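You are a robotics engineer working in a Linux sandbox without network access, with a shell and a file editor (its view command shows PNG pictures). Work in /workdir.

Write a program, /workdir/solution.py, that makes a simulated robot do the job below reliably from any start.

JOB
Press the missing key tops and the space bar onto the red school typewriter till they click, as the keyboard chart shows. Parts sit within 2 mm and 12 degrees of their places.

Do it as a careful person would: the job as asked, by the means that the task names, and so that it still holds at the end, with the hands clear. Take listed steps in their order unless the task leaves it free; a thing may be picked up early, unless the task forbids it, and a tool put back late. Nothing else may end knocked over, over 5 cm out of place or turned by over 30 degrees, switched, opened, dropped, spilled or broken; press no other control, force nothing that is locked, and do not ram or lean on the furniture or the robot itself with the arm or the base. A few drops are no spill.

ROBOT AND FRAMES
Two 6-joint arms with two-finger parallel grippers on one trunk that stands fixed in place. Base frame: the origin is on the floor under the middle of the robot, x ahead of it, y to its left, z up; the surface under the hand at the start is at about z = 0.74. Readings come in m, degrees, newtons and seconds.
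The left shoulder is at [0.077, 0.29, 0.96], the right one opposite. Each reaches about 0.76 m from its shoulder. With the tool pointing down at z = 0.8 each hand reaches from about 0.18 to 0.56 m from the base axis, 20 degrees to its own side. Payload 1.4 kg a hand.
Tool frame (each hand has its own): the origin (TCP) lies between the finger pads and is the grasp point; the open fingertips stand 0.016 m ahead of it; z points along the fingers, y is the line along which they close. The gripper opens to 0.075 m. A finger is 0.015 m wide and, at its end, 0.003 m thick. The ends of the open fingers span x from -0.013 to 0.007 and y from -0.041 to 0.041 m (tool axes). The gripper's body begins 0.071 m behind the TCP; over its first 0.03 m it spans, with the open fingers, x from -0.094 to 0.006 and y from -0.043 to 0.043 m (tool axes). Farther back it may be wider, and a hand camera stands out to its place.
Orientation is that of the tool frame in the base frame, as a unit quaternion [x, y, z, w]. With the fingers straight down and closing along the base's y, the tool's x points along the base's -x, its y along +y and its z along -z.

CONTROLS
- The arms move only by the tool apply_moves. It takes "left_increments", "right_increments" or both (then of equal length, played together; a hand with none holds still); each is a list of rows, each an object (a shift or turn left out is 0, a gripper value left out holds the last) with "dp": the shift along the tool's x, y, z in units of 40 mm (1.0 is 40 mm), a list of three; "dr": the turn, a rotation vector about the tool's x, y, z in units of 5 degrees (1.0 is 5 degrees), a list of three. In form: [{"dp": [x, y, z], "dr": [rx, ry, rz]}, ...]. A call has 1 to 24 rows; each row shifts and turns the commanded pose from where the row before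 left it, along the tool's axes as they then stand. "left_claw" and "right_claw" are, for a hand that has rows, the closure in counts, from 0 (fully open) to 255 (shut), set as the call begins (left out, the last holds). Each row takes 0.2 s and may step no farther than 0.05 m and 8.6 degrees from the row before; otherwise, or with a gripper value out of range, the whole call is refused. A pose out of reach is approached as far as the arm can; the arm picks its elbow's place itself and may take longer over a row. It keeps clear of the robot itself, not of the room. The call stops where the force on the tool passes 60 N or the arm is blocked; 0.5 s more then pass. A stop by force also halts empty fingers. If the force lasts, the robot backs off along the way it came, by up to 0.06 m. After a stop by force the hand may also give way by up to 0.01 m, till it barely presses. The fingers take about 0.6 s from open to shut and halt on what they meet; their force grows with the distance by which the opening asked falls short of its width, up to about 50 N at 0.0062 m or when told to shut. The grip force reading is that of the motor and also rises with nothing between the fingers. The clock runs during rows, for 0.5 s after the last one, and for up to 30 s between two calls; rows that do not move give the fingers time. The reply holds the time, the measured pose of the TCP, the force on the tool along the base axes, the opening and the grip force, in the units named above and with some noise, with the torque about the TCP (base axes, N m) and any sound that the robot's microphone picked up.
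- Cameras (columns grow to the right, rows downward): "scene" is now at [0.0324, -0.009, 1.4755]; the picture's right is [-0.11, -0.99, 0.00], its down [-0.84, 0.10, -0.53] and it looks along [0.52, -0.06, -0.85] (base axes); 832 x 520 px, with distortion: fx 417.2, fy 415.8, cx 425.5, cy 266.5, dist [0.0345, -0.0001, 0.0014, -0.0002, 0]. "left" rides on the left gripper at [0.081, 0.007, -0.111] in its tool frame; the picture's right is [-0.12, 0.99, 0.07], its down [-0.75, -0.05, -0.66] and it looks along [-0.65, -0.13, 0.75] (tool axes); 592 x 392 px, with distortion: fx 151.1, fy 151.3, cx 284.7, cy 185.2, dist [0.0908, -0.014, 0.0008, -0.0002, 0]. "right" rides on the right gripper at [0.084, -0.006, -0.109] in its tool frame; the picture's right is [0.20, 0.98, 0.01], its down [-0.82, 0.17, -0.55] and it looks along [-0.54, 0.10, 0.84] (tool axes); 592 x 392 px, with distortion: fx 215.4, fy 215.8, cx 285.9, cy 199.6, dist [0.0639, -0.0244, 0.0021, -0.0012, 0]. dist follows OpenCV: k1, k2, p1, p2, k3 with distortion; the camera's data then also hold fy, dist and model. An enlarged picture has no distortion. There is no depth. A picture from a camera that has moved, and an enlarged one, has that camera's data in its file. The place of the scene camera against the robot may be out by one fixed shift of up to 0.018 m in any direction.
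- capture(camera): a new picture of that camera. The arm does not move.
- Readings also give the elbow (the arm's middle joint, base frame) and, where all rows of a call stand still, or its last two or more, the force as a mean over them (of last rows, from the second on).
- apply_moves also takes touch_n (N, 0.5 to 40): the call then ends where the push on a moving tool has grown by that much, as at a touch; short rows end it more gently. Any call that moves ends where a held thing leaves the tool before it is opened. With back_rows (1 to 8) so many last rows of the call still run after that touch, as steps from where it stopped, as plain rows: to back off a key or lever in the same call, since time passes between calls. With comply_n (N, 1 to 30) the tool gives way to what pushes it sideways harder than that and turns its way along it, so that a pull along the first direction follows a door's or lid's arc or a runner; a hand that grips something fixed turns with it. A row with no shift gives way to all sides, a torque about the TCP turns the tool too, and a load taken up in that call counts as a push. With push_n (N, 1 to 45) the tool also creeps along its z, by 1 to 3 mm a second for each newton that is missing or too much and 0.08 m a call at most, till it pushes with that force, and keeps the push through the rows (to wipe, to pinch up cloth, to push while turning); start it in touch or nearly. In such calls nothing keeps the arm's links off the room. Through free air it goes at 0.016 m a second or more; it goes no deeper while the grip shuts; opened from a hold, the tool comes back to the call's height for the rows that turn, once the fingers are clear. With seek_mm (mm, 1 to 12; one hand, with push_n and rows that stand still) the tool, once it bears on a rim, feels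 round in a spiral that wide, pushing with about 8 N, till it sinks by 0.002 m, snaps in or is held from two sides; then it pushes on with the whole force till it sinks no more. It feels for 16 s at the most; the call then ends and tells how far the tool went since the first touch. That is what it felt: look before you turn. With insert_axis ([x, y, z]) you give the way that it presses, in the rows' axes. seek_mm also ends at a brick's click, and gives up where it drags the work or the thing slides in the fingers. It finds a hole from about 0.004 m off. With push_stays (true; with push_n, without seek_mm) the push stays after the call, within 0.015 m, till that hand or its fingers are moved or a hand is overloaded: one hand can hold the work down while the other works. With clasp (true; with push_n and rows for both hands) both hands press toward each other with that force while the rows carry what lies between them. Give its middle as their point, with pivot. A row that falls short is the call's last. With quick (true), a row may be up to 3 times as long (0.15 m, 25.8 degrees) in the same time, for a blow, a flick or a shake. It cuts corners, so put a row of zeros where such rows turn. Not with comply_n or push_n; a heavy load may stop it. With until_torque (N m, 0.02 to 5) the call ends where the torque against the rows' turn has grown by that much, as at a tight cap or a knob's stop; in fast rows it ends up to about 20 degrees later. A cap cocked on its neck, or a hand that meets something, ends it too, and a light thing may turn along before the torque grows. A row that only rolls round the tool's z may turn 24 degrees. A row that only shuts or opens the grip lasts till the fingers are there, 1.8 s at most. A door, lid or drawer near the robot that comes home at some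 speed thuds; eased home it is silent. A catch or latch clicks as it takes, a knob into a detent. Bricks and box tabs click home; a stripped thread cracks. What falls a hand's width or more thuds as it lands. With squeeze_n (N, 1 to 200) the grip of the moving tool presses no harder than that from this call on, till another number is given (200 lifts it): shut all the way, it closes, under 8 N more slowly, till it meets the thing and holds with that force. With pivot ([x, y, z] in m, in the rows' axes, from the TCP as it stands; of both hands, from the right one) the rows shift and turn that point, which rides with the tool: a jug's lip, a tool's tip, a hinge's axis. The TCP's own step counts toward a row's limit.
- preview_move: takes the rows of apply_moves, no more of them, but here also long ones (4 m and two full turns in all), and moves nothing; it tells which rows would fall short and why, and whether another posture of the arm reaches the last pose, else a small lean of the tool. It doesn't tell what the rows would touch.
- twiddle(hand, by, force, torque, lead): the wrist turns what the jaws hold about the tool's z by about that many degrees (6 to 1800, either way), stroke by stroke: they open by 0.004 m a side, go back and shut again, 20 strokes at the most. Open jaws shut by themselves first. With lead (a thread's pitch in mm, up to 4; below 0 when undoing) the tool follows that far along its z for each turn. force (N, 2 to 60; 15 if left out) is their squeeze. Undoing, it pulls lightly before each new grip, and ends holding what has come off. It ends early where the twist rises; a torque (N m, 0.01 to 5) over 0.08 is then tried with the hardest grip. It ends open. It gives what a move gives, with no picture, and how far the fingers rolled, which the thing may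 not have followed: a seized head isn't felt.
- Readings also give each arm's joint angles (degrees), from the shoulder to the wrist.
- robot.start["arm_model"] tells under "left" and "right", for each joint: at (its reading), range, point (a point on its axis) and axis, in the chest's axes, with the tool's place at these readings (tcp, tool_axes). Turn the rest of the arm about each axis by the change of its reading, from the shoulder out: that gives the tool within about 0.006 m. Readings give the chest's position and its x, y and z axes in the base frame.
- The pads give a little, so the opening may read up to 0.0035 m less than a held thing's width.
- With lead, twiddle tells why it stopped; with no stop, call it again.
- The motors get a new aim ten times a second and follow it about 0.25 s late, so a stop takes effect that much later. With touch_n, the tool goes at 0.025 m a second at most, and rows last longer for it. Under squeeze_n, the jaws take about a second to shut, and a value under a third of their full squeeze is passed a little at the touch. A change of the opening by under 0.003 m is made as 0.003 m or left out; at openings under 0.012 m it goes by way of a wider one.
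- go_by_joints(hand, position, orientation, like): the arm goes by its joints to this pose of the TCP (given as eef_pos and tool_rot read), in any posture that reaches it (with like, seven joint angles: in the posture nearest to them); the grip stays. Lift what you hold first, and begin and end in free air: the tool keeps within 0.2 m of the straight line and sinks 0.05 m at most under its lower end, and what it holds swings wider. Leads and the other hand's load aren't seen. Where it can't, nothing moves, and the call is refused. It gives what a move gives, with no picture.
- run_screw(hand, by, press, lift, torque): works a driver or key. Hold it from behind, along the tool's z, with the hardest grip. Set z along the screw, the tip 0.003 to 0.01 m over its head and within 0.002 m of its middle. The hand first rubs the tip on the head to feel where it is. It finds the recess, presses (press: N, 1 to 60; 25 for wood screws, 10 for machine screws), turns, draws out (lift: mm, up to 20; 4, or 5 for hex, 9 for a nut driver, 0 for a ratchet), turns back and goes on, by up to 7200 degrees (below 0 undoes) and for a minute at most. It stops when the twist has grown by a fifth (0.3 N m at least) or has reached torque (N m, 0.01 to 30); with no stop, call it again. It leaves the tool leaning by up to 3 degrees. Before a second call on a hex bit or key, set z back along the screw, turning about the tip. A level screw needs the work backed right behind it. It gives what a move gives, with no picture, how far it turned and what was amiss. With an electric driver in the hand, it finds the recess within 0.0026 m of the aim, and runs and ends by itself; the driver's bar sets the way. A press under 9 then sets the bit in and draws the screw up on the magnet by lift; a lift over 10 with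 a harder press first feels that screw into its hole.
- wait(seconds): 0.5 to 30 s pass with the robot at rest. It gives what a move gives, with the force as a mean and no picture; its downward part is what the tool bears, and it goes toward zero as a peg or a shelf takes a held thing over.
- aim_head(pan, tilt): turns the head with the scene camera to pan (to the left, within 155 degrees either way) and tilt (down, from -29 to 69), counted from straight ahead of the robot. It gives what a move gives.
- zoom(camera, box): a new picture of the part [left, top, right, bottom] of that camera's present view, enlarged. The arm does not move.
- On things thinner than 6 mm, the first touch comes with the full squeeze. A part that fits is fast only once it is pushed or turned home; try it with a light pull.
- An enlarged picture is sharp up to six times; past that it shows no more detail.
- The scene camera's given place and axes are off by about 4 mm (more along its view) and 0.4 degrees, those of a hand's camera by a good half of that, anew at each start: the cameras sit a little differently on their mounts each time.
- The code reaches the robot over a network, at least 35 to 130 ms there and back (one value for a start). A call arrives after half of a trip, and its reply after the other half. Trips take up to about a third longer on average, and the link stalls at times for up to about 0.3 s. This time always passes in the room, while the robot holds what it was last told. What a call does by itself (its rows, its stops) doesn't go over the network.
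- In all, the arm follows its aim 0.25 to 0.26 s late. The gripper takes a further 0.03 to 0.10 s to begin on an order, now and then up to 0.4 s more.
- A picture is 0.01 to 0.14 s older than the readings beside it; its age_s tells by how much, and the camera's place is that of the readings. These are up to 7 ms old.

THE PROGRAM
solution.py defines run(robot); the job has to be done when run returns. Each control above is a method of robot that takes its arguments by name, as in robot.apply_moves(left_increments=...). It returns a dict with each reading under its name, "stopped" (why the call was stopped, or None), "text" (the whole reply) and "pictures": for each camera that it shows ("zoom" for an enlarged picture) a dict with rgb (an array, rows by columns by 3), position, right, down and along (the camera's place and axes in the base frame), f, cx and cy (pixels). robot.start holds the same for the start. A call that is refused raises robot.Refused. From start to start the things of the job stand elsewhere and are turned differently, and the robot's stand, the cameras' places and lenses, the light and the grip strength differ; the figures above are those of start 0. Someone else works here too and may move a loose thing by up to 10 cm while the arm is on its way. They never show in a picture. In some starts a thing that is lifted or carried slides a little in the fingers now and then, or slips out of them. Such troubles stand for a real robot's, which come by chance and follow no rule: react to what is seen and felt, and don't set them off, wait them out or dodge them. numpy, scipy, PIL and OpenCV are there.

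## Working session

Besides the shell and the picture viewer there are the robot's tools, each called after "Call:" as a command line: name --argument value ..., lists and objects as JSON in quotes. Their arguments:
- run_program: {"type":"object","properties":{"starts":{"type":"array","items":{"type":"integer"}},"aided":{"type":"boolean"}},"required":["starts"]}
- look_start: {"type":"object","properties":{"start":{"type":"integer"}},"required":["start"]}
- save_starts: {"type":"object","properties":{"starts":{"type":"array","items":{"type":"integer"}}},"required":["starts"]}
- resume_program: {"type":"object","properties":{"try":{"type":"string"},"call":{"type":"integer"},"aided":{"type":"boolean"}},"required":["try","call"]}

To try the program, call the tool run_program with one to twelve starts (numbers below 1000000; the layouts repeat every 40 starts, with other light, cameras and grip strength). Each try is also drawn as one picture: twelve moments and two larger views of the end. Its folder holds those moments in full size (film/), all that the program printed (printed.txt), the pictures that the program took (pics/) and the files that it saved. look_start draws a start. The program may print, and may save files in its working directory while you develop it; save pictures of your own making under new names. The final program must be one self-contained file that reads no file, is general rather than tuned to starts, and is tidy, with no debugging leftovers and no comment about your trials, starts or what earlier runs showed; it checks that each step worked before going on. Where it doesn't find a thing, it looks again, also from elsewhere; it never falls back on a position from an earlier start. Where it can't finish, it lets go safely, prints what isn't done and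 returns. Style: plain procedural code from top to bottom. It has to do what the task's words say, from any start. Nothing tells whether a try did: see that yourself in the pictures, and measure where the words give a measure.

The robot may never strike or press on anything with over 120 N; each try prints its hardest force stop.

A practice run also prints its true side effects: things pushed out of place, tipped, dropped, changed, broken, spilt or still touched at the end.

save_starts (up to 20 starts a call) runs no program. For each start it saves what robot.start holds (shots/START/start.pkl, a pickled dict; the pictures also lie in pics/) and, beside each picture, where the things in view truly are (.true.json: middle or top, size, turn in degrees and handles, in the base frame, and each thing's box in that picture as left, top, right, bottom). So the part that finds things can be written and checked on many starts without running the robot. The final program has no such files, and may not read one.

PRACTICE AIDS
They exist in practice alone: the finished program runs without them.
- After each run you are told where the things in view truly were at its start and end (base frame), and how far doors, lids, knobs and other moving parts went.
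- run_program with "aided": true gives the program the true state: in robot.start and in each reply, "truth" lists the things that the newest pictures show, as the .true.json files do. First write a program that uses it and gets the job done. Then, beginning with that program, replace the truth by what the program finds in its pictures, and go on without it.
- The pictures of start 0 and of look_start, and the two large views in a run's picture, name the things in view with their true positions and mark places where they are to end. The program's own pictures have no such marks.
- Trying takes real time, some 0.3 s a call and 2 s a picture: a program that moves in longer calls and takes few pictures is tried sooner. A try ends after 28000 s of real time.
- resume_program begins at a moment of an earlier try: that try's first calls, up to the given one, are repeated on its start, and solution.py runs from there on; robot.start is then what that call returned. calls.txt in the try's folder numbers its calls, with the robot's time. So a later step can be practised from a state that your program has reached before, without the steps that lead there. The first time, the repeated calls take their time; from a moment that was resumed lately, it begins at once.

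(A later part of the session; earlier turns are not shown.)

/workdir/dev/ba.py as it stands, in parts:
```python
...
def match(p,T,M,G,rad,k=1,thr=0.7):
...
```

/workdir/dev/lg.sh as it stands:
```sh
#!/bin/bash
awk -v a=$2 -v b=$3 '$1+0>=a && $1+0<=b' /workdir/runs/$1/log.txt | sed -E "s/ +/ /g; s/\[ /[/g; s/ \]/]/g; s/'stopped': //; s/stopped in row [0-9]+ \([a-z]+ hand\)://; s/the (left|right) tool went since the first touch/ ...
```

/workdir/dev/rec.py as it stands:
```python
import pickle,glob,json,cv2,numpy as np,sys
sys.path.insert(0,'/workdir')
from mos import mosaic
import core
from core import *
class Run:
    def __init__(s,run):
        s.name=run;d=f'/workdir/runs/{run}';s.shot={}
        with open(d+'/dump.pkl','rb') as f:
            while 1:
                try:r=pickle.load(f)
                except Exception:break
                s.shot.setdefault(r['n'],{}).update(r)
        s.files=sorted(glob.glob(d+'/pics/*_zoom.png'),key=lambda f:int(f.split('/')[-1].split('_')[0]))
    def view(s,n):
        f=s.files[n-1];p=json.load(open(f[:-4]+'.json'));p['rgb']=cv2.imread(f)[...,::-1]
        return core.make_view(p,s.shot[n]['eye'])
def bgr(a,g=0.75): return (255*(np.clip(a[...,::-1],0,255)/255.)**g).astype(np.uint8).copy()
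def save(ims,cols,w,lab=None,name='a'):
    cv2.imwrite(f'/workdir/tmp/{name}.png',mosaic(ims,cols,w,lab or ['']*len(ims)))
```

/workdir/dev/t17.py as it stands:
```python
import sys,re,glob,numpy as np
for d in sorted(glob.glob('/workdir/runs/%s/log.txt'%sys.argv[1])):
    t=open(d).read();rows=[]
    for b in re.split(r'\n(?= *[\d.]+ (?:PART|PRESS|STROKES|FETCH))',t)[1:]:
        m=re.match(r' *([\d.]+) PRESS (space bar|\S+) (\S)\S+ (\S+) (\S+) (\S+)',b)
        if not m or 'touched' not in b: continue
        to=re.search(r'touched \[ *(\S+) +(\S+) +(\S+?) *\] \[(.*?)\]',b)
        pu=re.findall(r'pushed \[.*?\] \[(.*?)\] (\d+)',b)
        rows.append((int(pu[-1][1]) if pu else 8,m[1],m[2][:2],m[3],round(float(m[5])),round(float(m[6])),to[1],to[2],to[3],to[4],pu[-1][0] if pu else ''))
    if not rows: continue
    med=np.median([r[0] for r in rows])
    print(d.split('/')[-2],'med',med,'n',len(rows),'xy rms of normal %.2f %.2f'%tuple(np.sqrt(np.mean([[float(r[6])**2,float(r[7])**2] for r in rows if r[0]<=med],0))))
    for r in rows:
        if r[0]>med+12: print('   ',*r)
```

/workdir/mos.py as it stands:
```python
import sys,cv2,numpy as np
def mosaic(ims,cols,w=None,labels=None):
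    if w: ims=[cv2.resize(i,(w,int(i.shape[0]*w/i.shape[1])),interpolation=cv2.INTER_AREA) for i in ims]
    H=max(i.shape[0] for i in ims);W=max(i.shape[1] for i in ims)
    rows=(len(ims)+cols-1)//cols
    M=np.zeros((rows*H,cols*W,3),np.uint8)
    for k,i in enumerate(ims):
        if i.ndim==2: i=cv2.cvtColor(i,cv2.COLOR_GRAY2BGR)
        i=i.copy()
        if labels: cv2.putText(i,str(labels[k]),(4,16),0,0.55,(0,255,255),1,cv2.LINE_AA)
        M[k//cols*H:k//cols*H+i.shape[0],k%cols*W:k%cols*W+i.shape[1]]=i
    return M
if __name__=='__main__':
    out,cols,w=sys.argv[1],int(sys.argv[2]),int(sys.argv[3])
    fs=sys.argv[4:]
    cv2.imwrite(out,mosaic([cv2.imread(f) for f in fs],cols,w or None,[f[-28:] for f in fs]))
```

Call:
run_program --starts '[19,33,17,107,96,80,81,85]' --aided true

```text
start 19: the program ran to its end; ended at 396 s after 294 calls; force stops 0; side effects: none; picture: runs/030_start19/film.png
truly, at the start (base frame, m): red school typewriter middle [0.685, -0.008, 0.818], turned 69.0 degrees; space bar middle [0.421, -0.38, 0.765], turned 89.0 degrees; letter a key top middle [0.298, -0.378, 0.764], turned -91.0 degrees; letter s key top middle [0.483, 0.231, 0.764], turned -102.0 degrees; letter d key top middle [0.393, 0.202, 0.764], turned -102.0 degrees; letter f key top middle [0.338, -0.425, 0.764], turned -91.0 degrees; letter g key top middle [0.423, 0.148, 0.764], turned -102.0 degrees; letter h key top middle [0.297, -0.424, 0.764], turned -91.0 degrees; letter j key top middle [0.339, -0.378, 0.764], turned -91.0 degrees; letter k key top middle [0.463, 0.139, 0.764], turned -102.0 degrees; letter l key top middle [0.443, 0.239, 0.764], turned -102.0 degrees; letter z key top middle [0.383, 0.156, 0.764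], turned -102.0 degrees; letter x key top middle [0.38, -0.379, 0.764], turned -91.0 degrees; letter c key top middle [0.34, -0.332, 0.764], turned -91.0 degrees; letter v key top middle [0.403, 0.248, 0.764], turned -102.0 degrees; letter b key top middle [0.381, -0.332, 0.764], turned -91.0 degrees
truly, at the end (base frame, m): red school typewriter middle [0.682, -0.036, 0.818], turned 81.0 degrees; space bar middle [0.421, -0.38, 0.765], turned 89.0 degrees; letter a key top middle [0.298, -0.378, 0.764], turned -91.0 degrees; letter s key top middle [0.483, 0.231, 0.764], turned -102.0 degrees; letter d key top middle [0.393, 0.202, 0.764], turned -102.0 degrees; letter f key top middle [0.338, -0.425, 0.764], turned -91.0 degrees; letter g key top middle [0.423, 0.148, 0.764], turned -102.0 degrees; letter h key top middle [0.297, -0.424, 0.764], turned -91.0 degrees; letter j key top middle [0.339, -0.378, 0.764], turned -91.0 degrees; letter k key top middle [0.463, 0.139, 0.764], turned -102.0 degrees; letter l key top middle [0.443, 0.239, 0.764], turned -102.0 degrees; letter z key top middle [0.383, 0.156, 0.764], turned -102.0 degrees; letter x key top middle [0.38, -0.379, 0.764], turned -91.0 degrees; letter c key top middle [0.34, -0.332, 0.764], turned -91.0 degrees; letter v key top middle [0.403, 0.248, 0.764], turned -102.0 degrees; letter b key top middle [0.381, -0.332, 0.764], turned -91.0 degrees
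Not fitted: space bar (it is out of reach)
Not fitted: SHIFT (it is out of reach)
Not fitted: M (it is out of reach)
Not fitted: N (it is out of reach)
Not fitted: B (it is out of reach)
Not fitted: V (it is out of reach)
Not fitted: C (it is out of reach)
Not fitted: X (it is out of reach)
Not fitted: Z (it is out of reach)
Not fitted: SHIFT (it is out of reach)
Not fitted: L (it is out of reach)
Not fitted: K (it is out of reach)
Not fitted: J (it is out of reach)
Not fitted: H (it is out of reach)
Not fitted: G (it is out of reach)
Not fitted: F (it is out of reach)
Not fitted: D (it is out of reach)
Not fitted: S (it is out of reach)
Not fitted: A (it is out of reach)

start 33: the program ran to its end; ended at 1370 s after 1210 calls; force stops 2, the hardest at 62 N; side effects: none; picture: runs/030_start33/film.png
truly, at the start (base frame, m): red school typewriter middle [0.608, 0.033, 0.809], turned 103.0 degrees; space bar middle [0.428, -0.315, 0.756], turned -89.0 degrees; letter a key top middle [0.305, -0.318, 0.755], turned -89.0 degrees; letter s key top middle [0.37, 0.325, 0.755], turned -89.0 degrees; letter d key top middle [0.289, 0.276, 0.755], turned -89.0 degrees; letter f key top middle [0.347, -0.364, 0.755], turned -89.0 degrees; letter g key top middle [0.331, 0.23, 0.755], turned -89.0 degrees; letter h key top middle [0.306, -0.365, 0.755], turned -89.0 degrees; letter j key top middle [0.346, -0.317, 0.755], turned -89.0 degrees; letter k key top middle [0.372, 0.231, 0.755], turned -89.0 degrees; letter l key top middle [0.329, 0.324, 0.755], turned -89.0 degrees; letter z key top middle [0.29, 0.229, 0.755], turned -89.0 degrees; letter x key top middle [0.387, -0.316, 0.755], turned -89.0 degrees; letter c key top middle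 [0.345, -0.27, 0.755], turned -89.0 degrees; letter v key top middle [0.288, 0.323, 0.755], turned -89.0 degrees; letter b key top middle [0.386, -0.269, 0.755], turned -89.0 degrees
truly, at the end (base frame, m): red school typewriter middle [0.492, -0.052, 0.809], turned -121.0 degrees; space bar middle [0.38, -0.002, 0.769], turned -121.0 degrees; letter a key top middle [0.457, 0.052, 0.781], turned -121.0 degrees; letter s key top middle [0.448, 0.037, 0.781], turned -121.0 degrees; letter d key top middle [0.439, 0.022, 0.781], turned -122.0 degrees; letter f key top middle [0.429, 0.006, 0.781], turned -121.0 degrees; letter g key top middle [0.42, -0.009, 0.781], turned -122.0 degrees; letter h key top middle [0.411, -0.024, 0.781], turned -121.0 degrees; letter j key top middle [0.401, -0.04, 0.781], turned -121.0 degrees; letter k key top middle [0.392, -0.055, 0.781], turned -122.0 degrees; letter l key top middle [0.383, -0.07, 0.781], turned -121.0 degrees; letter z key top middle [0.439, 0.056, 0.772], turned -121.0 degrees; letter x key top middle [0.429, 0.041, 0.772], turned -121.0 degrees; letter c key top middle [0.419, 0.025, 0.772], turned -121.0 degrees; letter v key top middle [0.41, 0.01, 0.772], turned -121.0 degrees; letter b key top middle [0.4, -0.006, 0.772], turned -122.0 degrees

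start 17: the program ran to its end; ended at 6 s after 5 calls; force stops 0; side effects: none; picture: runs/030_start17/film.png
truly, at the start (base frame, m): red school typewriter middle [0.369, 0.444, 0.808], turned 34.0 degrees; space bar middle [0.5, 0.144, 0.756], turned 130.0 degrees; letter a key top middle [0.429, 0.049, 0.756], turned -37.0 degrees; letter f key top middle [0.489, 0.054, 0.756], turned -37.0 degrees; letter h key top middle [0.466, 0.022, 0.756], turned -37.0 degrees; letter j key top middle [0.453, 0.081, 0.756], turned -37.0 degrees; letter x key top middle [0.477, 0.112, 0.756], turned -37.0 degrees; letter c key top middle [0.417, 0.107, 0.756], turned -37.0 degrees; letter b key top middle [0.44, 0.139, 0.756], turned -37.0 degrees; letter m key top middle [0.393, 0.076, 0.756], turned -37.0 degrees; shift key top middle [0.513, 0.085, 0.756], turned -37.0 degrees; key top rack middle [0.039, 0.497, 0.745], turned -52.0 degrees; key top rack middle [0.46, 0.09, 0.745], turned -37.0 degrees
truly, at the end (base frame, m): red school typewriter middle [0.369, 0.444, 0.808], turned 34.0 degrees; space bar middle [0.5, 0.144, 0.756], turned 130.0 degrees; letter a key top middle [0.429, 0.049, 0.756], turned -37.0 degrees; letter f key top middle [0.489, 0.054, 0.756], turned -37.0 degrees; letter h key top middle [0.466, 0.022, 0.756], turned -37.0 degrees; letter j key top middle [0.453, 0.081, 0.756], turned -37.0 degrees; letter x key top middle [0.477, 0.112, 0.756], turned -37.0 degrees; letter c key top middle [0.417, 0.107, 0.756], turned -37.0 degrees; letter b key top middle [0.44, 0.139, 0.756], turned -37.0 degrees; letter m key top middle [0.393, 0.076, 0.756], turned -37.0 degrees; shift key top middle [0.513, 0.085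, 0.756], turned -37.0 degrees; key top rack middle [0.039, 0.497, 0.745], turned -52.0 degrees
Not fitted: space bar (the hand did not get there)
Not fitted: SHIFT (the hand did not get there)
Not fitted: M (the hand did not get there)
Not fitted: N (the hand did not get there)
Not fitted: B (the hand did not get there)
Not fitted: V (the hand did not get there)
Not fitted: C (the hand did not get there)
Not fitted: X (the hand did not get there)
Not fitted: Z (the hand did not get there)
Not fitted: SHIFT (the hand did not get there)
Not fitted: L (the hand did not get there)
Not fitted: K (the hand did not get there)
Not fitted: J (the hand did not get there)
Not fitted: H (the hand did not get there)
Not fitted: G (the hand did not get there)
Not fitted: F (the hand did not get there)
Not fitted: D (the hand did not get there)
Not fitted: S (the hand did not get there)
Not fitted: A (the hand did not get there)

start 107: the program ran to its end; ended at 1251 s after 1076 calls; force stops 0; side effects: none; picture: runs/030_start107/film.png
truly, at the start (base frame, m): red school typewriter middle [0.668, 0.001, 0.809], turned -179.0 degrees; space bar middle [0.574, -0.316, 0.756], turned 87.0 degrees; letter a key top middle [0.452, -0.31, 0.755], turned -93.0 degrees; letter s key top middle [0.536, 0.303, 0.755], turned -100.0 degrees; letter d key top middle [0.448, 0.271, 0.755], turned -100.0 degrees; letter f key top middle [0.49, -0.358, 0.755], turned -93.0 degrees; letter g key top middle [0.48, 0.218, 0.755], turned -100.0 degrees; letter h key top middle [0.449, -0.356, 0.755], turned -93.0 degrees; letter j key top middle [0.493, -0.312, 0.755], turned -93.0 degrees; letter k key top middle [0.52, 0.211, 0.755], turned -100.0 degrees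; letter l key top middle [0.496, 0.31, 0.755], turned -100.0 degrees; letter z key top middle [0.44, 0.225, 0.755], turned -100.0 degrees; letter x key top middle [0.533, -0.314, 0.755], turned -93.0 degrees; letter c key top middle [0.495, -0.265, 0.755], turned -93.0 degrees; letter v key top middle [0.456, 0.317, 0.755], turned -100.0 degrees; letter b key top middle [0.536, -0.268, 0.755], turned -93.0 degrees
truly, at the end (base frame, m): red school typewriter middle [0.565, -0.058, 0.809], turned -102.0 degrees; space bar middle [0.444, -0.047, 0.769], turned 78.0 degrees; letter a key top middle [0.499, 0.029, 0.781], turned -103.0 degrees; letter s key top middle [0.495, 0.011, 0.781], turned -99.0 degrees; letter d key top middle [0.491, -0.006, 0.781], turned -102.0 degrees; letter f key top middle [0.487, -0.023, 0.781], turned -102.0 degrees; letter g key top middle [0.484, -0.041, 0.781], turned -102.0 degrees; letter h key top middle [0.48, -0.058, 0.781], turned -103.0 degrees; letter j key top middle [0.476, -0.075, 0.781], turned -102.0 degrees; letter k key top middle [0.472, -0.093, 0.781], turned -102.0 degrees; letter l key top middle [0.469, -0.11, 0.781], turned -102.0 degrees; letter z key top middle [0.48, 0.027, 0.772], turned -102.0 degrees; letter x key top middle [0.476, 0.009, 0.772], turned -102.0 degrees; letter c key top middle [0.472, -0.009, 0.772], turned -102.0 degrees; letter v key top middle [0.468, -0.026, 0.772], turned -102.0 degrees; letter b key top middle [0.52, -0.249, 0.755], turned -93.0 degrees
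Not fitted: B (it is out of reach)

start 96: the program ran to its end; ended at 1215 s after 1042 calls; force stops 0; side effects: none; picture: runs/030_start96/film.png
truly, at the start (base frame, m): red school typewriter middle [0.69, 0.064, 0.814], turned -180.0 degrees; space bar middle [0.581, -0.265, 0.76], turned -94.0 degrees; letter a key top middle [0.458, -0.256, 0.76], turned -94.0 degrees; letter s key top middle [0.526, 0.384, 0.76], turned -100.0 degrees; letter d key top middle [0.437, 0.353, 0.76], turned -100.0 degrees; letter f key top middle [0.496, -0.305, 0.76], turned -94.0 degrees; letter g key top middle [0.47, 0.299, 0.76], turned -100.0 degrees; letter h key top middle [0.455, -0.302, 0.76], turned -94.0 degrees; letter j key top middle [0.499, -0.259, 0.76], turned -94.0 degrees; letter k key top middle [0.51, 0.292, 0.76], turned -100.0 degrees; letter l key top middle [0.486, 0.392, 0.76], turned -100.0 degrees; letter z key top middle [0.429, 0.306, 0.76], turned -100.0 degrees; letter x key top middle [0.54, -0.262, 0.76], turned -94.0 degrees; letter c key top middle [0.503, -0.212, 0.76], turned -94.0 degrees; letter v key top middle [0.445, 0.399, 0.76], turned -100.0 degrees; letter b key top middle [0.544, -0.215, 0.76], turned -94.0 degrees
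truly, at the end (base frame, m): red school typewriter middle [0.557, 0.003, 0.814], turned -101.0 degrees; space bar middle [0.435, 0.011, 0.773], turned -101.0 degrees; letter a key top middle [0.488, 0.088, 0.785], turned -101.0 degrees; letter s key top middle [0.485, 0.07, 0.785], turned -102.0 degrees; letter d key top middle [0.481, 0.053, 0.785], turned -101.0 degrees; letter f key top middle [0.478, 0.035, 0.785], turned -101.0 degrees; letter g key top middle [0.475, 0.018, 0.785], turned -101.0 degrees; letter h key top middle [0.471, 0.0, 0.785], turned -101.0 degrees; letter j key top middle [0.468, -0.017, 0.785], turned -101.0 degrees; letter k key top middle [0.464, -0.035, 0.785], turned -100.0 degrees; letter l key top middle [0.461, -0.052, 0.785], turned -103.0 degrees; letter z key top middle [0.469, 0.085, 0.776], turned -102.0 degrees; letter x key top middle [0.466, 0.068, 0.776], turned -101.0 degrees; letter c key top middle [0.462, 0.05, 0.776], turned -102.0 degrees; letter v key top middle [0.459, 0.032, 0.776], turned -100.0 degrees; letter b key top middle [0.455, 0.014, 0.776], turned -101.0 degrees

start 80: the program ran to its end; ended at 2693 s after 2914 calls; force stops 0; side effects: top g on the floor; picture: runs/030_start80/film.png
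truly, at the start (base frame, m): red school typewriter middle [0.537, -0.037, 0.816], turned -87.0 degrees; space bar middle [0.507, -0.298, 0.762], turned -87.0 degrees; letter a key top middle [0.383, -0.304, 0.761], turned -87.0 degrees; letter s key top middle [0.452, 0.314, 0.761], turned -89.0 degrees; letter d key top middle [0.37, 0.265, 0.761], turned -89.0 degrees; letter f key top middle [0.426, -0.349, 0.761], turned -87.0 degrees; letter g key top middle [0.413, 0.218, 0.761], turned -89.0 degrees; letter h key top middle [0.385, -0.351, 0.761], turned -87.0 degrees; letter j key top middle [0.424, -0.302, 0.761], turned -87.0 degrees; letter k key top middle [0.454, 0.219, 0.761], turned -89.0 degrees; letter l key top middle [0.411, 0.313, 0.761], turned -89.0 degrees; letter z key top middle [0.371, 0.217, 0.761], turned -89.0 degrees; letter x key top middle [0.465, -0.3, 0.761], turned -87.0 degrees; letter c key top middle [0.422, -0.255, 0.761], turned -87.0 degrees; letter v key top middle [0.369, 0.312, 0.761], turned -89.0 degrees; letter b key top middle [0.463, -0.253, 0.761], turned -87.0 degrees
truly, at the end (base frame, m): 
Not fitted: N (it fell and could not be picked up)
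Not fitted: G (it fell, and how it lies could not be made out)

start 81: the program ran to its end; ended at 3536 s after 3636 calls; force stops 23, the hardest at 70 N; side effects: none; picture: runs/030_start81/film.png
truly, at the start (base frame, m): red school typewriter middle [0.445, -0.122, 0.818], turned -86.0 degrees; space bar middle [0.427, -0.364, 0.768], turned 114.0 degrees; letter a key top middle [0.32, -0.412, 0.767], turned -66.0 degrees; letter s key top middle [0.402, 0.215, 0.767], turned -88.0 degrees; letter d key top middle [0.326, 0.167, 0.767], turned -88.0 degrees; letter f key top middle [0.374, -0.437, 0.767], turned -66.0 degrees; letter g key top middle [0.367, 0.124, 0.767], turned -88.0 degrees; letter h key top middle [0.338, -0.453, 0.767], turned -66.0 degrees; letter j key top middle [0.356, -0.396, 0.767], turned -66.0 degrees; letter k key top middle [0.406, 0.125, 0.767], turned -88.0 degrees; letter l key top middle [0.363, 0.213, 0.767], turned -88.0 degrees; letter z key top middle [0.327, 0.122, 0.767], turned -88.0 degrees; letter x key top middle [0.391, -0.38, 0.767], turned -66.0 degrees; letter c key top middle [0.337, -0.355, 0.767], turned -66.0 degrees; letter v key top middle [0.324, 0.211, 0.767], turned -88.0 degrees; letter b key top middle [0.373, -0.339, 0.767], turned -66.0 degrees
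truly, at the end (base frame, m): red school typewriter middle [0.445, -0.122, 0.818], turned -86.0 degrees; space bar middle [0.331, -0.145, 0.78], turned -86.0 degrees; letter a key top middle [0.36, -0.061, 0.791], turned -87.0 degrees; letter s key top middle [0.362, -0.078, 0.791], turned -86.0 degrees; letter d key top middle [0.365, -0.009, 0.752], turned -25.0 degrees; letter f key top middle [0.364, -0.112, 0.791], turned -87.0 degrees; letter g key top middle [0.366, -0.129, 0.791], turned -86.0 degrees; letter h key top middle [0.367, -0.146, 0.791], turned -87.0 degrees; letter j key top middle [0.368, -0.163, 0.791], turned -86.0 degrees; letter k key top middle [0.37, -0.172, 0.778], turned 5.0 degrees; letter l key top middle [0.371, -0.197, 0.791], turned -85.0 degrees; letter z key top middle [0.344, -0.068, 0.783], turned -86.0 degrees; letter x key top middle [0.345, -0.085, 0.783], turned 94.0 degrees; letter c key top middle [0.346, -0.103, 0.783], turned -86.0 degrees; letter v key top middle [0.348, -0.12, 0.783], turned -86.0 degrees; letter b key top middle [0.349, -0.137, 0.783], turned -84.0 degrees
Not fitted: SHIFT (it fell and could not be picked up)
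Not fitted: K (it fell and could not be picked up)
Not fitted: D (it fell and could not be picked up)

start 85: the program ran to its end; ended at 2710 s after 2872 calls; force stops 7, the hardest at 65 N; side effects: none; picture: runs/030_start85/film.png
truly, at the start (base frame, m): red school typewriter middle [0.544, -0.013, 0.817], turned -92.0 degrees; space bar middle [0.507, -0.308, 0.765], turned 94.0 degrees; letter a key top middle [0.388, -0.317, 0.765], turned -86.0 degrees; letter s key top middle [0.456, 0.327, 0.765], turned -85.0 degrees; letter d key top middle [0.381, 0.274, 0.765], turned -85.0 degrees; letter f key top middle [0.431, -0.359, 0.765], turned -86.0 degrees; letter g key top middle [0.425, 0.232, 0.765], turned -85.0 degrees; letter h key top middle [0.392, -0.362, 0.765], turned -86.0 degrees; letter j key top middle [0.428, -0.314, 0.765], turned -86.0 degrees; letter k key top middle [0.465, 0.236, 0.765], turned -85.0 degrees; letter l key top middle [0.417, 0.323, 0.765], turned -85.0 degrees; letter z key top middle [0.386, 0.229, 0.765], turned -85.0 degrees; letter x key top middle [0.467, -0.311, 0.765], turned -86.0 degrees; letter c key top middle [0.424, -0.269, 0.765], turned -86.0 degrees; letter v key top middle [0.377, 0.319, 0.765], turned -85.0 degrees; letter b key top middle [0.464, -0.265, 0.765], turned -86.0 degrees
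truly, at the end (base frame, m): red school typewriter middle [0.556, 0.006, 0.817], turned -97.0 degrees; space bar middle [0.437, 0.006, 0.778], turned 83.0 degrees; letter a key top middle [0.484, 0.084, 0.789], turned -98.0 degrees; letter s key top middle [0.481, 0.067, 0.789], turned -98.0 degrees; letter d key top middle [0.479, 0.049, 0.789], turned -97.0 degrees; letter f key top middle [0.477, 0.032, 0.789], turned -96.0 degrees; letter g key top middle [0.475, 0.015, 0.789], turned -97.0 degrees; letter h key top middle [0.473, -0.002, 0.789], turned -97.0 degrees; letter j key top middle [0.471, -0.019, 0.789], turned -97.0 degrees; letter k key top middle [0.478, -0.029, 0.777], turned 157.0 degrees; letter l key top middle [0.466, -0.054, 0.789], turned -98.0 degrees; letter z key top middle [0.337, 0.23, 0.751], turned -3.0 degrees; letter x key top middle [0.407, -0.293, 0.759], turned 33.0 degrees; letter c key top middle [0.461, 0.045, 0.781], turned -98.0 degrees; letter v key top middle [0.459, 0.028, 0.781], turned -96.0 degrees; letter b key top middle [0.456, 0.01, 0.781], turned -98.0 degrees
Not fitted: X (it is out of reach)
Not fitted: Z (it fell and was not found)
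Not fitted: K (it fell and could not be picked up)
```

```bash
cd /workdir; dev/lg.sh 030_start17 0 99 190 | head -4; python3 dev/sm.py 030_start33 030_start107 030_start96 | cut -c1-170; dev/lg.sh 030_start19 0 130 130 | grep -vE "spot|approach|sight|touch|bar|ratio" | head -42
```

```text
 1.7 ! {' the arm was blocked; ', 'the right forearm leant on something, up to 20 N': ''}
 1.7 SETBACK the hand did not get there
 2.7 ! {' the arm was blocked (forearm on something outside); ', 'the right forearm leant on something, up to 19 N': ''}
 2.7 SETBACK the hand did not get there
== 030_start33 0.9890 drags 11 sp' SH M' N B V' C' X Z' SH' L' K J' H' G F' D' S A' | 20x3 30x1 40x1 45x6 8x8
== 030_start107 0.9963 drags 8 A sp' A SH M N V C X Z SH L K J H G F D S A | -x6 45x3 8x15
  617.4 PART B r q0 l28 #?-?  it is out of reach
  1164.6 PART A r q0 l36 #452-462 0:1.9 pop i0.95/0.09
== 030_start96 0.9733 drags 3 sp' SH M N B V C X Z SH L K J H G F D S A | 20x13 45x12 8x2
  432.1 PRESS V l q60 l13 #180-183  it did not click i0.97/1.32 i0.95/1.61
  494.4 PRESS C l q60 l13 #199-203  it did not click i0.97/1.56 i0.95/1.66
  567.5 PRESS X l q60 l13 #221-224  it did not click i0.95/1.82 i0.95/1.73
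  629.3 PRESS Z l q60 l13 #239-242  it did not click i0.97/1.93 i0.96/1.91
  692.3 PRESS SHIFT l q60 l13 #261-265  it did not click i0.92/1.46 i0.93/1.2
  998.5 PRESS F l q60 l13 #383-387  it did not click i0.97/1.49 i0.97/1.5
  1114.5 PRESS S l q60 l13 #422-427  it did not click i0.96/1.62 i0.95/1.7
 4.4 found #2 (7, 7, 38, 38, 0.2) [433.07 191.71 773.11] -105.55
 37.0 found #41 (7, 7, 38, 38, 0.16) [332.7 -372.7 770.87] -93.31
 53.8 found #60 (15, 15, 0, 0, 0.48) [684.27 -2.1 740.37] 67.6
 60.4 overlook left #61 (7, 7, 38, 38, 0.15) [-2.7, 3.7, 1.9]
 77.2 overlook right #70 (7, 7, 38, 38, 0.16) [-2.0, 0.4, -6.0]
 88.7 size 0.9556
 88.7 STROKES [684.27 -2.1 740.37] 67.6 [('right', 7, 23), ('left', 6, 21), ('left', 8, 32), ('left', 7, 29), ('right', 10, 42), (
 100.2 overlook right #79 (23, 23, 0, 0, 0.35) [-3.6, 6.7, 0.1]
 102.4 LOST #80 (1, 1, 0, 0, 22.5) None
 103.8 LOST #81 (1, 1, 0, 0, 23.55) None
 105.4 LOST #82 (1, 1, 0, 0, 22.5) None
 106.7 LOST #83 (0, 0, 0, 0, inf) None
 108.2 LOST #84 (0, 0, 0, 0, inf) None
 109.4 LOST #85 (0, 0, 0, 0, inf) None
 110.5 at handle -90.0 30.0 [0.04 -0.43 -2.64] [0.6, 0.4, -1.8] #85 (0, 0, 0, 0, inf) None
 116.4 haul 7 [2.7 1.2 -4.3] [-0.07 -0.08 0.11] 8.1 [-2.0, -3.7, 9.8]
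 117.4 haul 7 [-3.28 -10.64 -7.87] [-0.19 -2.48 0.16] 8.1 [-0.9, 1.7, 9.6]
 118.4 haul 7 [-8.88 -20.23 -10.71] [0.01 -5.54 -1.14] 8.1 [-0.5, 5.3, 5.2]
 119.4 haul 6 [-14.11 -28.05 -12.73] [-0.1 -8.06 -2.47] 7.7 [1.9, 6.4, 8.4]
 121.1 haul 5 [-21.15 -31.56 -14.38] [1.34 -9.62 -2.78] 1.9 [1.9, 6.2, 10.5]
 122.7 eased 1.5 [-3.9, -0.3, 1.0] [-0.05, -0.02, -0.36]
 128.4 overlook right #87 (22, 22, 0, 0, 0.37) [3.1, -4.4, -12.2]
 128.4 slid [672.92 -9.7 743.06] 71.47 #87 (22, 22, 0, 0, 0.37) [3.1, -4.4, -12.2] ([0.685, -0.016, 0.818], 72.0)
 128.4 STROKES [672.92 -9.7 743.06] 71.47 [('right', 7, 23), ('left', 8, 27), ('left', 6, 24), ('left', 6, 25), ('right', 10, 39),
```

```bash
cd /workdir; cat > dev/dr.py <<'E'
import sys,re,glob
for run in sys.argv[1:]:
  for d in sorted(glob.glob('/workdir/runs/%s/log.txt'%run)):
    print('==',d.split('/')[-2])
    for b in re.split(r'\n(?= *[\d.]+ (?:PART|PRESS|STROKES|FETCH))',open(d).read())[1:]:
        m=re.match(r" *([\d.]+) STROKES \[ *(\S+) +(\S+) .*?\] (\S+) \[(?:\('(.)\w+', (\d+), (\S+?)\))?",b)
        if not m: continue
        h=re.findall(r'haul (\d+) \[.*?\] \[.*?\] (\S+) \[(.*?), (.*?),',b);a=re.search(r'at handle (\S+) (\S+) \[ *\S+ +\S+ +(\S+?) *\] \[.*?\] #(\d+)',b)
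        print(m[1],'(%.0f,%.0f,%.0f)'%tuple(map(float,m.group(2,3,4))),*m.group(5,6,7),a and 'q%s l%s z%s #%d'%(*a.group(1,2,3),int(a[4])+1),h and 'open %s>%s left %s F%.0f'%(h[0][1],h[-1][1],h[-1][0],max((float(x[2])**2+float(x[3])**2)**.5 for x in h)),*re.findall(r'SETBACK (.*)|$',b)[:1],*re.findall(r'limit at \d+|leant',b)[:1])
E
python3 dev/dr.py 030_start19 030_start33 030_start107 030_start96
```

```text
== 030_start19
88.7 (684,-2,68) r 7 23 q-90.0 l30.0 z-2.64 #86 open 8.1>1.9 left 5 F7 
128.4 (673,-10,71) r 7 23 q-90.0 l30.0 z0.31 #95 open 8.1>8.1 left 7 F1 
159.0 (673,-9,72) r 7 23 q-90.0 l30.0 z-0.35 #104 open 8.4>8.4 left 7 F1 
190.9 (672,-9,72) r 7 23 q-90.0 l30.0 z-2.32 #113 open 8.1>1.5 left 5 F8 
226.9 (671,-15,74) r 5 19 q-90.0 l40.0 z-2.19 #122 open 13.0>1.5 left 3 F6 
263.3 (674,-26,78) r 5 12 q-90.0 l30.0 z0.1 #131 open 8.1>0.0 left 2 F7 lost from sight
299.4 (615,-75,82) l 7 28 None [] lost from sight
313.6 (615,-75,82) l 7 28 None [] lost from sight
320.3 (615,-75,82) l 7 28 None [] lost from sight
327.2 (615,-75,82) l 7 28 None [] lost from sight
333.9 (615,-75,82) l 7 28 None [] lost from sight
340.9 (615,-75,82) l 7 28 None [] lost from sight
347.6 (615,-75,82) l 7 28 None [] lost from sight
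354.4 (615,-75,82) l 7 28 None [] lost from sight
== 030_start33
74.1 (609,35,105) l 10 27 q90.0 l20.0 z-1.25 #77 open 19.2>0.0 left 5 F12 
114.8 (603,45,107) l 9 24 q90.0 l20.0 z-0.53 #89 open 20.0>0.0 left 4 F14 
150.0 (599,44,109) l 9 24 q90.0 l20.0 z-0.53 #101 open 19.8>0.0 left 4 F13 
186.2 (594,45,111) l 10 34 q90.0 l20.0 z-0.58 #113 open 19.9>0.0 left 6 F14 
219.6 (591,42,112) l 10 34 q90.0 l20.0 z-0.58 #125 open 20.6>0.0 left 4 F18 
255.8 (580,44,117) l 10 34 q90.0 l20.0 z-1.32 #137 open 22.6>0.0 left 4 F18 
296.4 (568,41,125) l 10 27 q90.0 l20.0 z-0.95 #149 open 19.0>0.0 left 5 F17 
332.9 (560,40,129) l 9 24 q90.0 l20.0 z-1.04 #161 open 19.9>0.0 left 1 F20 
373.7 (510,40,148) r 9 35 q90.0 l20.0 z3.73 #176 open 26.6>25.0 left 0 F23 
430.7 (555,60,172) r 6 24 q90.0 l20.0 z13.26 #188 open 28.1>21.1 left 0 F17  limit at 60
471.1 (559,30,-163) l 10 43 q90.0 l10.0 z-1.85 #197 open 9.7>10.2 left 0 F8 
517.9 (493,-63,-119) None None None None [] 
== 030_start107
71.2 (650,-5,-179) l 7 30 q90.0 l30.0 z1.07 #71 open 9.6>9.6 left 0 F14 
115.3 (583,-14,-151) r 5 21 q90.0 l50.0 z-0.52 #80 open 16.8>0.0 left 0 F34 
158.6 (595,-26,-145) r 4 17 q90.0 l50.0 z-0.19 #92 open 16.7>0.0 left 0 F31 
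195.0 (599,-30,-140) r 3 13 q90.0 l50.0 z1.65 #101 open 16.8>0.0 left 1 F36 
232.2 (598,-39,-136) r 2 8 q90.0 l50.0 z1.58 #110 open 16.3>17.8 left 1 F31 
269.9 (602,-46,-128) l 3 11 q90.0 l10.0 z-0.66 #119 open 9.6>10.2 left 0 F18 
317.4 (566,-42,-112) l 3 13 q-90.0 l20.0 z-1.53 #128 open 9.6>9.8 left 0 F20 
354.1 (560,-62,-101) None None None None [] 
== 030_start96
58.8 (683,54,-178) l 6 22 q90.0 l40.0 z1.08 #59 open 9.7>9.7 left 0 F10 
98.0 (625,103,-158) l 9 37 q90.0 l20.0 z-1.62 #68 open 9.7>9.7 left 0 F7 
136.7 (579,23,-121) l 5 21 q-90.0 l20.0 z-0.7 #77 open 9.7>9.7 left 0 F7 
172.2 (552,-20,-100) None None None None [] 
```

Call:
look_start --start 17

```text
clock: 0.0
left_eef_pos: [0.2849, 0.3691, 0.9976]
left_tool_rot: [0.001, 1.0, 0.003, 0.002]
left_force: [-0.3, 0.0, 0.4]
left_wrist_torque: [0.0, 0.0, -0.02]
left_width: 0.0751
left_grip_force: 0.2
left_joint angles: [-14.2, 1.0, 0.0, 99.5, 79.2, 90.3, -14.3]
left_elbow: [0.0841, 0.3061, 1.224]
right_eef_pos: [0.3075, -0.2995, 0.8843]
right_tool_rot: [-0.001, 1.0, 0.002, 0.0]
right_force: [-0.4, -0.3, 0.3]
right_wrist_torque: [0.0, 0.04, -0.02]
right_width: 0.0751
right_grip_force: 0.2
right_joint angles: [0.1, 8.4, 0.0, 117.9, 53.7, 89.8, -0.1]
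right_elbow: [0.1191, -0.2999, 1.2211]
chest position: [-0.0001, 0.0001, 0.9599]
chest axes: [[1.0, 0.0, 0.0], [0.0, 1.0, 0.0], [0.0, 0.0, 1.0]]
pictures: runs/031_start17/pics/000_scene.png, runs/031_start17/pics/000_right.png, runs/031_start17/pics/000_left.png
```

```bash
cd /workdir; ls runs/030_start17/film | tr '\n' ' '; python3 - <<'E'
import sys;sys.path.insert(0,'dev')
from rec import *
ims=[cv2.imread(f'shots/17/pics/000_{h}.png') for h in ('left','right')]
f=cv2.imread('runs/030_start17/film.png');print(f.shape);H,W=f.shape[:2]
fs=sorted(glob.glob('runs/030_start17/film/*'));ims.append(cv2.resize(cv2.imread(fs[-1]),(592,392)))
ims+=[bgr(Run(r).view(n).rgb) for r,n in (('030_start19',86),('030_start33',77),('030_start33',176))]
save(ims,3,560)
E
```

```text
00_0s.png 01_0s.png 02_0s.png 03_5s.png 04_5s.png 05_5s.png 06_5s.png 07_5s.png 08_5s.png 09_6s.png 10_6s.png 11_6s.png (1000, 1280, 3)
```

View /workdir/tmp/a.png

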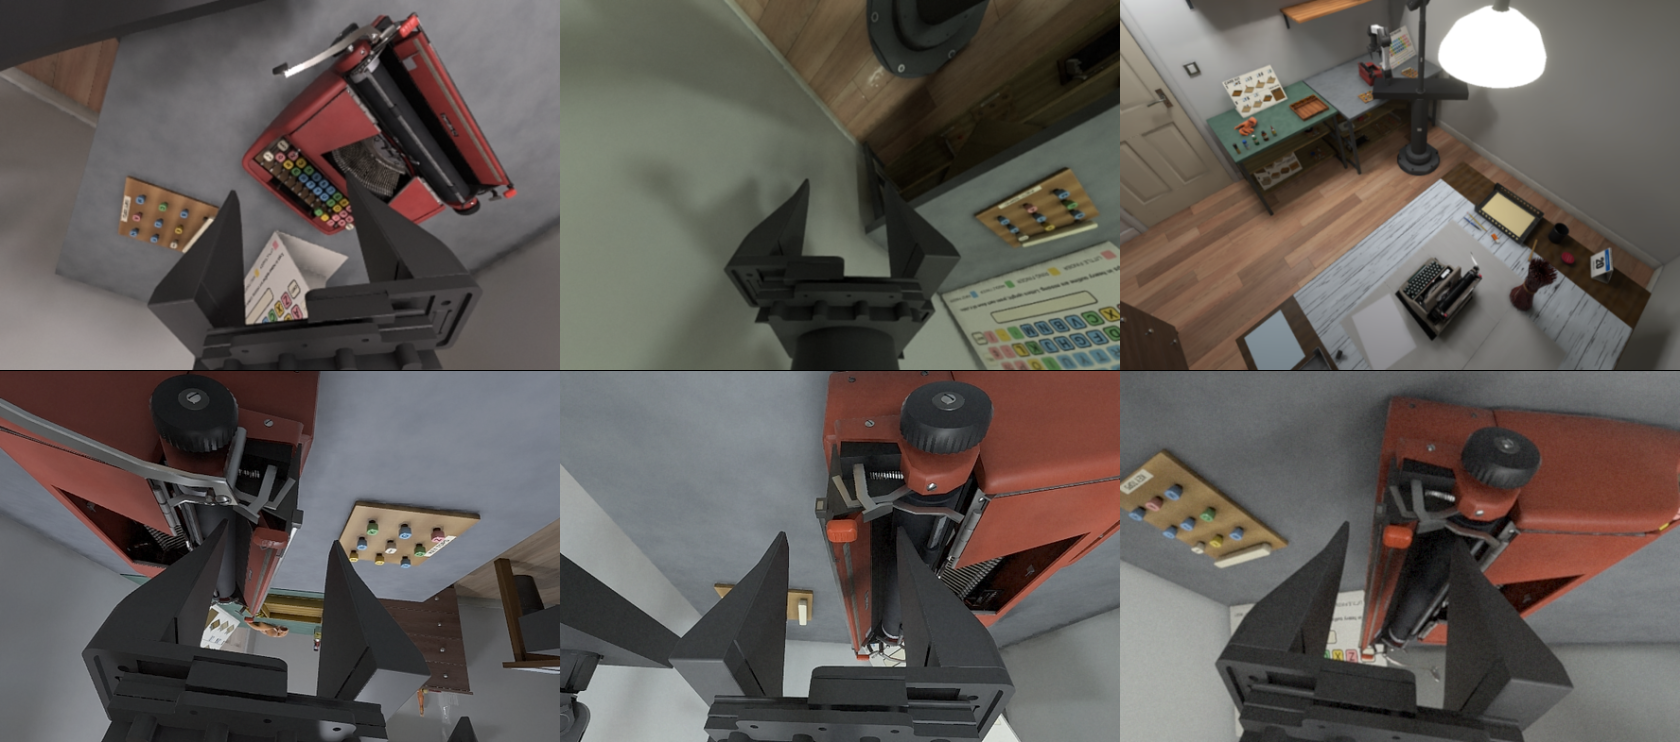

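```bash
cd /workdir; grep -l leant runs/*/log.txt | tr '\n' ' '; dev/lg.sh 030_start19 150 156 150 | grep '!'; sed -i 's/if r\[0\]>med+12: print/if r[0]>min(q[0] for q in rows)+13 or len(sys.argv)>2: print/' dev/t17.py; python3 dev/t17.py 030_start96 all | cut -c1-80; python3 dev/t17.py 030_start33 | cut -c1-80;  python3 dev/t17.py 030_start107 | cut -c1-80; dev/lg.sh 030_start96 432 462 120 | grep -E "touched|pushed"
```

```text
runs/030_start17/log.txt  153.2 ! {' the held thing left the tool; '}
030_start96 med 20.0 n 27 xy rms of normal 0.80 0.96
    8 207.0 sp r 60 13 0.19 -0.24 -0.27 -2.7, -2.2, 8.4 
    45 243.3 SH r -60 13 -0.92 -0.13 -0.01 -1.5, -0.7, 8.6 -3.3, -1.3, 48.0
    20 291.8 M r 60 13 0.26 1.5 0.73 0.0, -0.8, 9.3 -2.5, -1.1, 20.1
    45 336.8 N l 60 13 1.45 0.86 -0.61 0.0, -0.4, 6.7 -2.3, 2.4, 47.0
    20 386.8 B r 60 13 -0.88 0.14 0.75 -2.2, -1.3, 8.6 -1.7, 0.1, 20.8
    45 432.1 V l 60 13 1.8 -0.61 0.02 -1.6, 1.6, 8.3 -4.9, 5.7, 45.5
    20 452.9 V l -60 13 0.21 1.18 0.56 -0.8, -0.2, 8.0 -0.5, 1.2, 20.7
    45 494.4 C l 60 13 1.11 0.94 0.26 0.8, -0.3, 8.8 -2.4, 2.5, 46.4
    20 522.3 C l -60 13 1.06 1.1 0.97 -1.5, 1.3, 7.9 -2.9, 2.1, 21.7
    45 567.5 X l 60 13 2.45 -0.22 0.03 -1.9, 1.2, 8.2 -2.9, 1.5, 45.3
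    20 593.6 X l -60 13 0.78 -0.11 0.01 1.0, -0.2, 8.5 -1.2, 0.3, 20.9
    45 629.3 Z l 60 13 1.67 1.5 -0.06 -0.4, -0.9, 10.3 -2.6, 2.3, 47.2
    20 650.2 Z l -60 13 1.54 1.34 1.01 -0.1, 0.4, 8.9 -0.3, 1.2, 21.0
    45 692.3 SH l 60 13 1.69 1.05 -0.63 -2.5, 1.6, 5.7 -3.4, 1.4, 46.5
    45 714.6 SH l 60 13 1.15 0.47 -0.15 1.4, -0.2, 10.0 -4.7, 1.7, 45.4
    20 733.2 SH l -60 13 1.09 0.76 -0.35 -1.6, 1.5, 8.5 -1.8, 1.4, 20.9
    20 776.7 L l -60 21 0.91 0.26 0.75 0.6, 0.8, 10.6 -1.7, 2.6, 20.6
    8 821.0 K r 60 13 -0.34 0.99 -0.18 -2.2, -1.2, 7.8 
    20 865.3 J r 60 13 0.88 0.66 0.67 -2.1, -1.4, 8.4 -2.3, -0.8, 20.9
    20 906.8 H r 60 13 -1.08 0.69 0.68 -0.6, 0.2, 9.5 -1.2, 0.1, 20.4
    20 952.5 G l -60 13 0.63 -0.04 0.35 3.3, -1.1, 9.1 -0.6, 0.2, 21.5
    45 998.5 F l 60 13 2.14 1.36 0.08 1.7, -1.4, 7.8 -5.1, 2.1, 45.4
    20 1026.8 F l -60 13 -0.01 1.95 0.68 2.4, -1.1, 8.4 -0.6, 0.7, 19.8
    45 1069.1 D l 60 13 1.24 0.36 0.12 1.2, -0.4, 9.4 -3.9, 3.5, 44.9
    45 1114.5 S l 60 13 1.36 0.76 0.09 1.2, -0.9, 9.2 -2.7, 2.1, 46.1
    20 1138.6 S l -60 13 -0.21 0.92 1.12 2.2, -0.4, 9.2 -1.0, 0.9, 20.1
    45 1186.2 A l 60 13 0.39 -1.08 0.34 0.0, 0.5, 7.9 -3.7, 2.2, 46.3
030_start33 med 20.0 n 19 xy rms of normal 1.05 0.90
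    40 556.9 sp r 60 13 -0.89 0.71 0.81 -1.4, -1.4, 9.9 -6.1, -4.6, 38.3
    45 599.8 SH l -60 13 -1.19 -0.1 -0.75 -0.6, 1.2, 8.9 -4.1, 5.7, 45.8
    45 695.1 N l 60 13 0.89 0.91 -0.69 -1.9, 1.5, 9.2 -3.6, 3.7, 45.8
    45 917.4 Z l 60 13 0.95 0.55 -0.72 -0.8, -0.4, 8.9 -2.8, 1.9, 44.6
    45 965.0 SH l 60 13 1.24 0.06 -0.83 -0.6, 0.1, 9.9 -3.0, 2.1, 47.1
    30 1008.7 L l -60 13 -0.8 0.51 -0.61 0.7, 0.0, 11.0 -3.3, 2.9, 28.4
    45 1170.1 G l 60 13 2.76 -0.08 -0.82 -0.8, 0.2, 8.0 -3.1, 2.4, 46.7
    45 1294.7 S l 60 13 3.2 0.68 -0.83 0.8, -0.1, 9.5 -4.5, 3.1, 46.0
030_start107 med 8.0 n 18 xy rms of normal 0.76 0.72
    45 509.4 SH r -60 13 -1.9 0.32 -0.79 -2.4, 0.0, 6.5 -2.1, -1.7, 47.5
    45 882.0 K r -60 13 -2.01 -0.62 -0.62 1.4, -0.8, 9.0 -1.9, -2.6, 46.9
    45 933.5 J r 60 13 2.82 -0.5 -0.66 -3.0, -0.8, 10.0 -3.9, -3.1, 48.4
 439.4 touched [1.8 -0.61 0.02] [-1.6, 1.6, 8.3] #182 (12, 12, 0, 0, 0.13) [-0.3, -0.6, -1.5]
 441.7 pushed [2.63 -0.96 -2.52] [-1.6, 1.0, 18.6] 20
 443.9 pushed [1.06 -3.08 -6.28] [-2.8, 1.6, 28.7] 30
 446.0 pushed [0.56 -5.46 -12.31] [-3.3, 2.8, 39.4] 40
 448.2 pushed [1.11 -5.76 -13.63] [-4.9, 5.7, 45.5] 45
 461.9 touched [0.21 1.18 0.56] [-0.8, -0.2, 8.0] #186 (10, 10, 0, 0, 0.15) [-0.8, 0.1, -1.0]
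```

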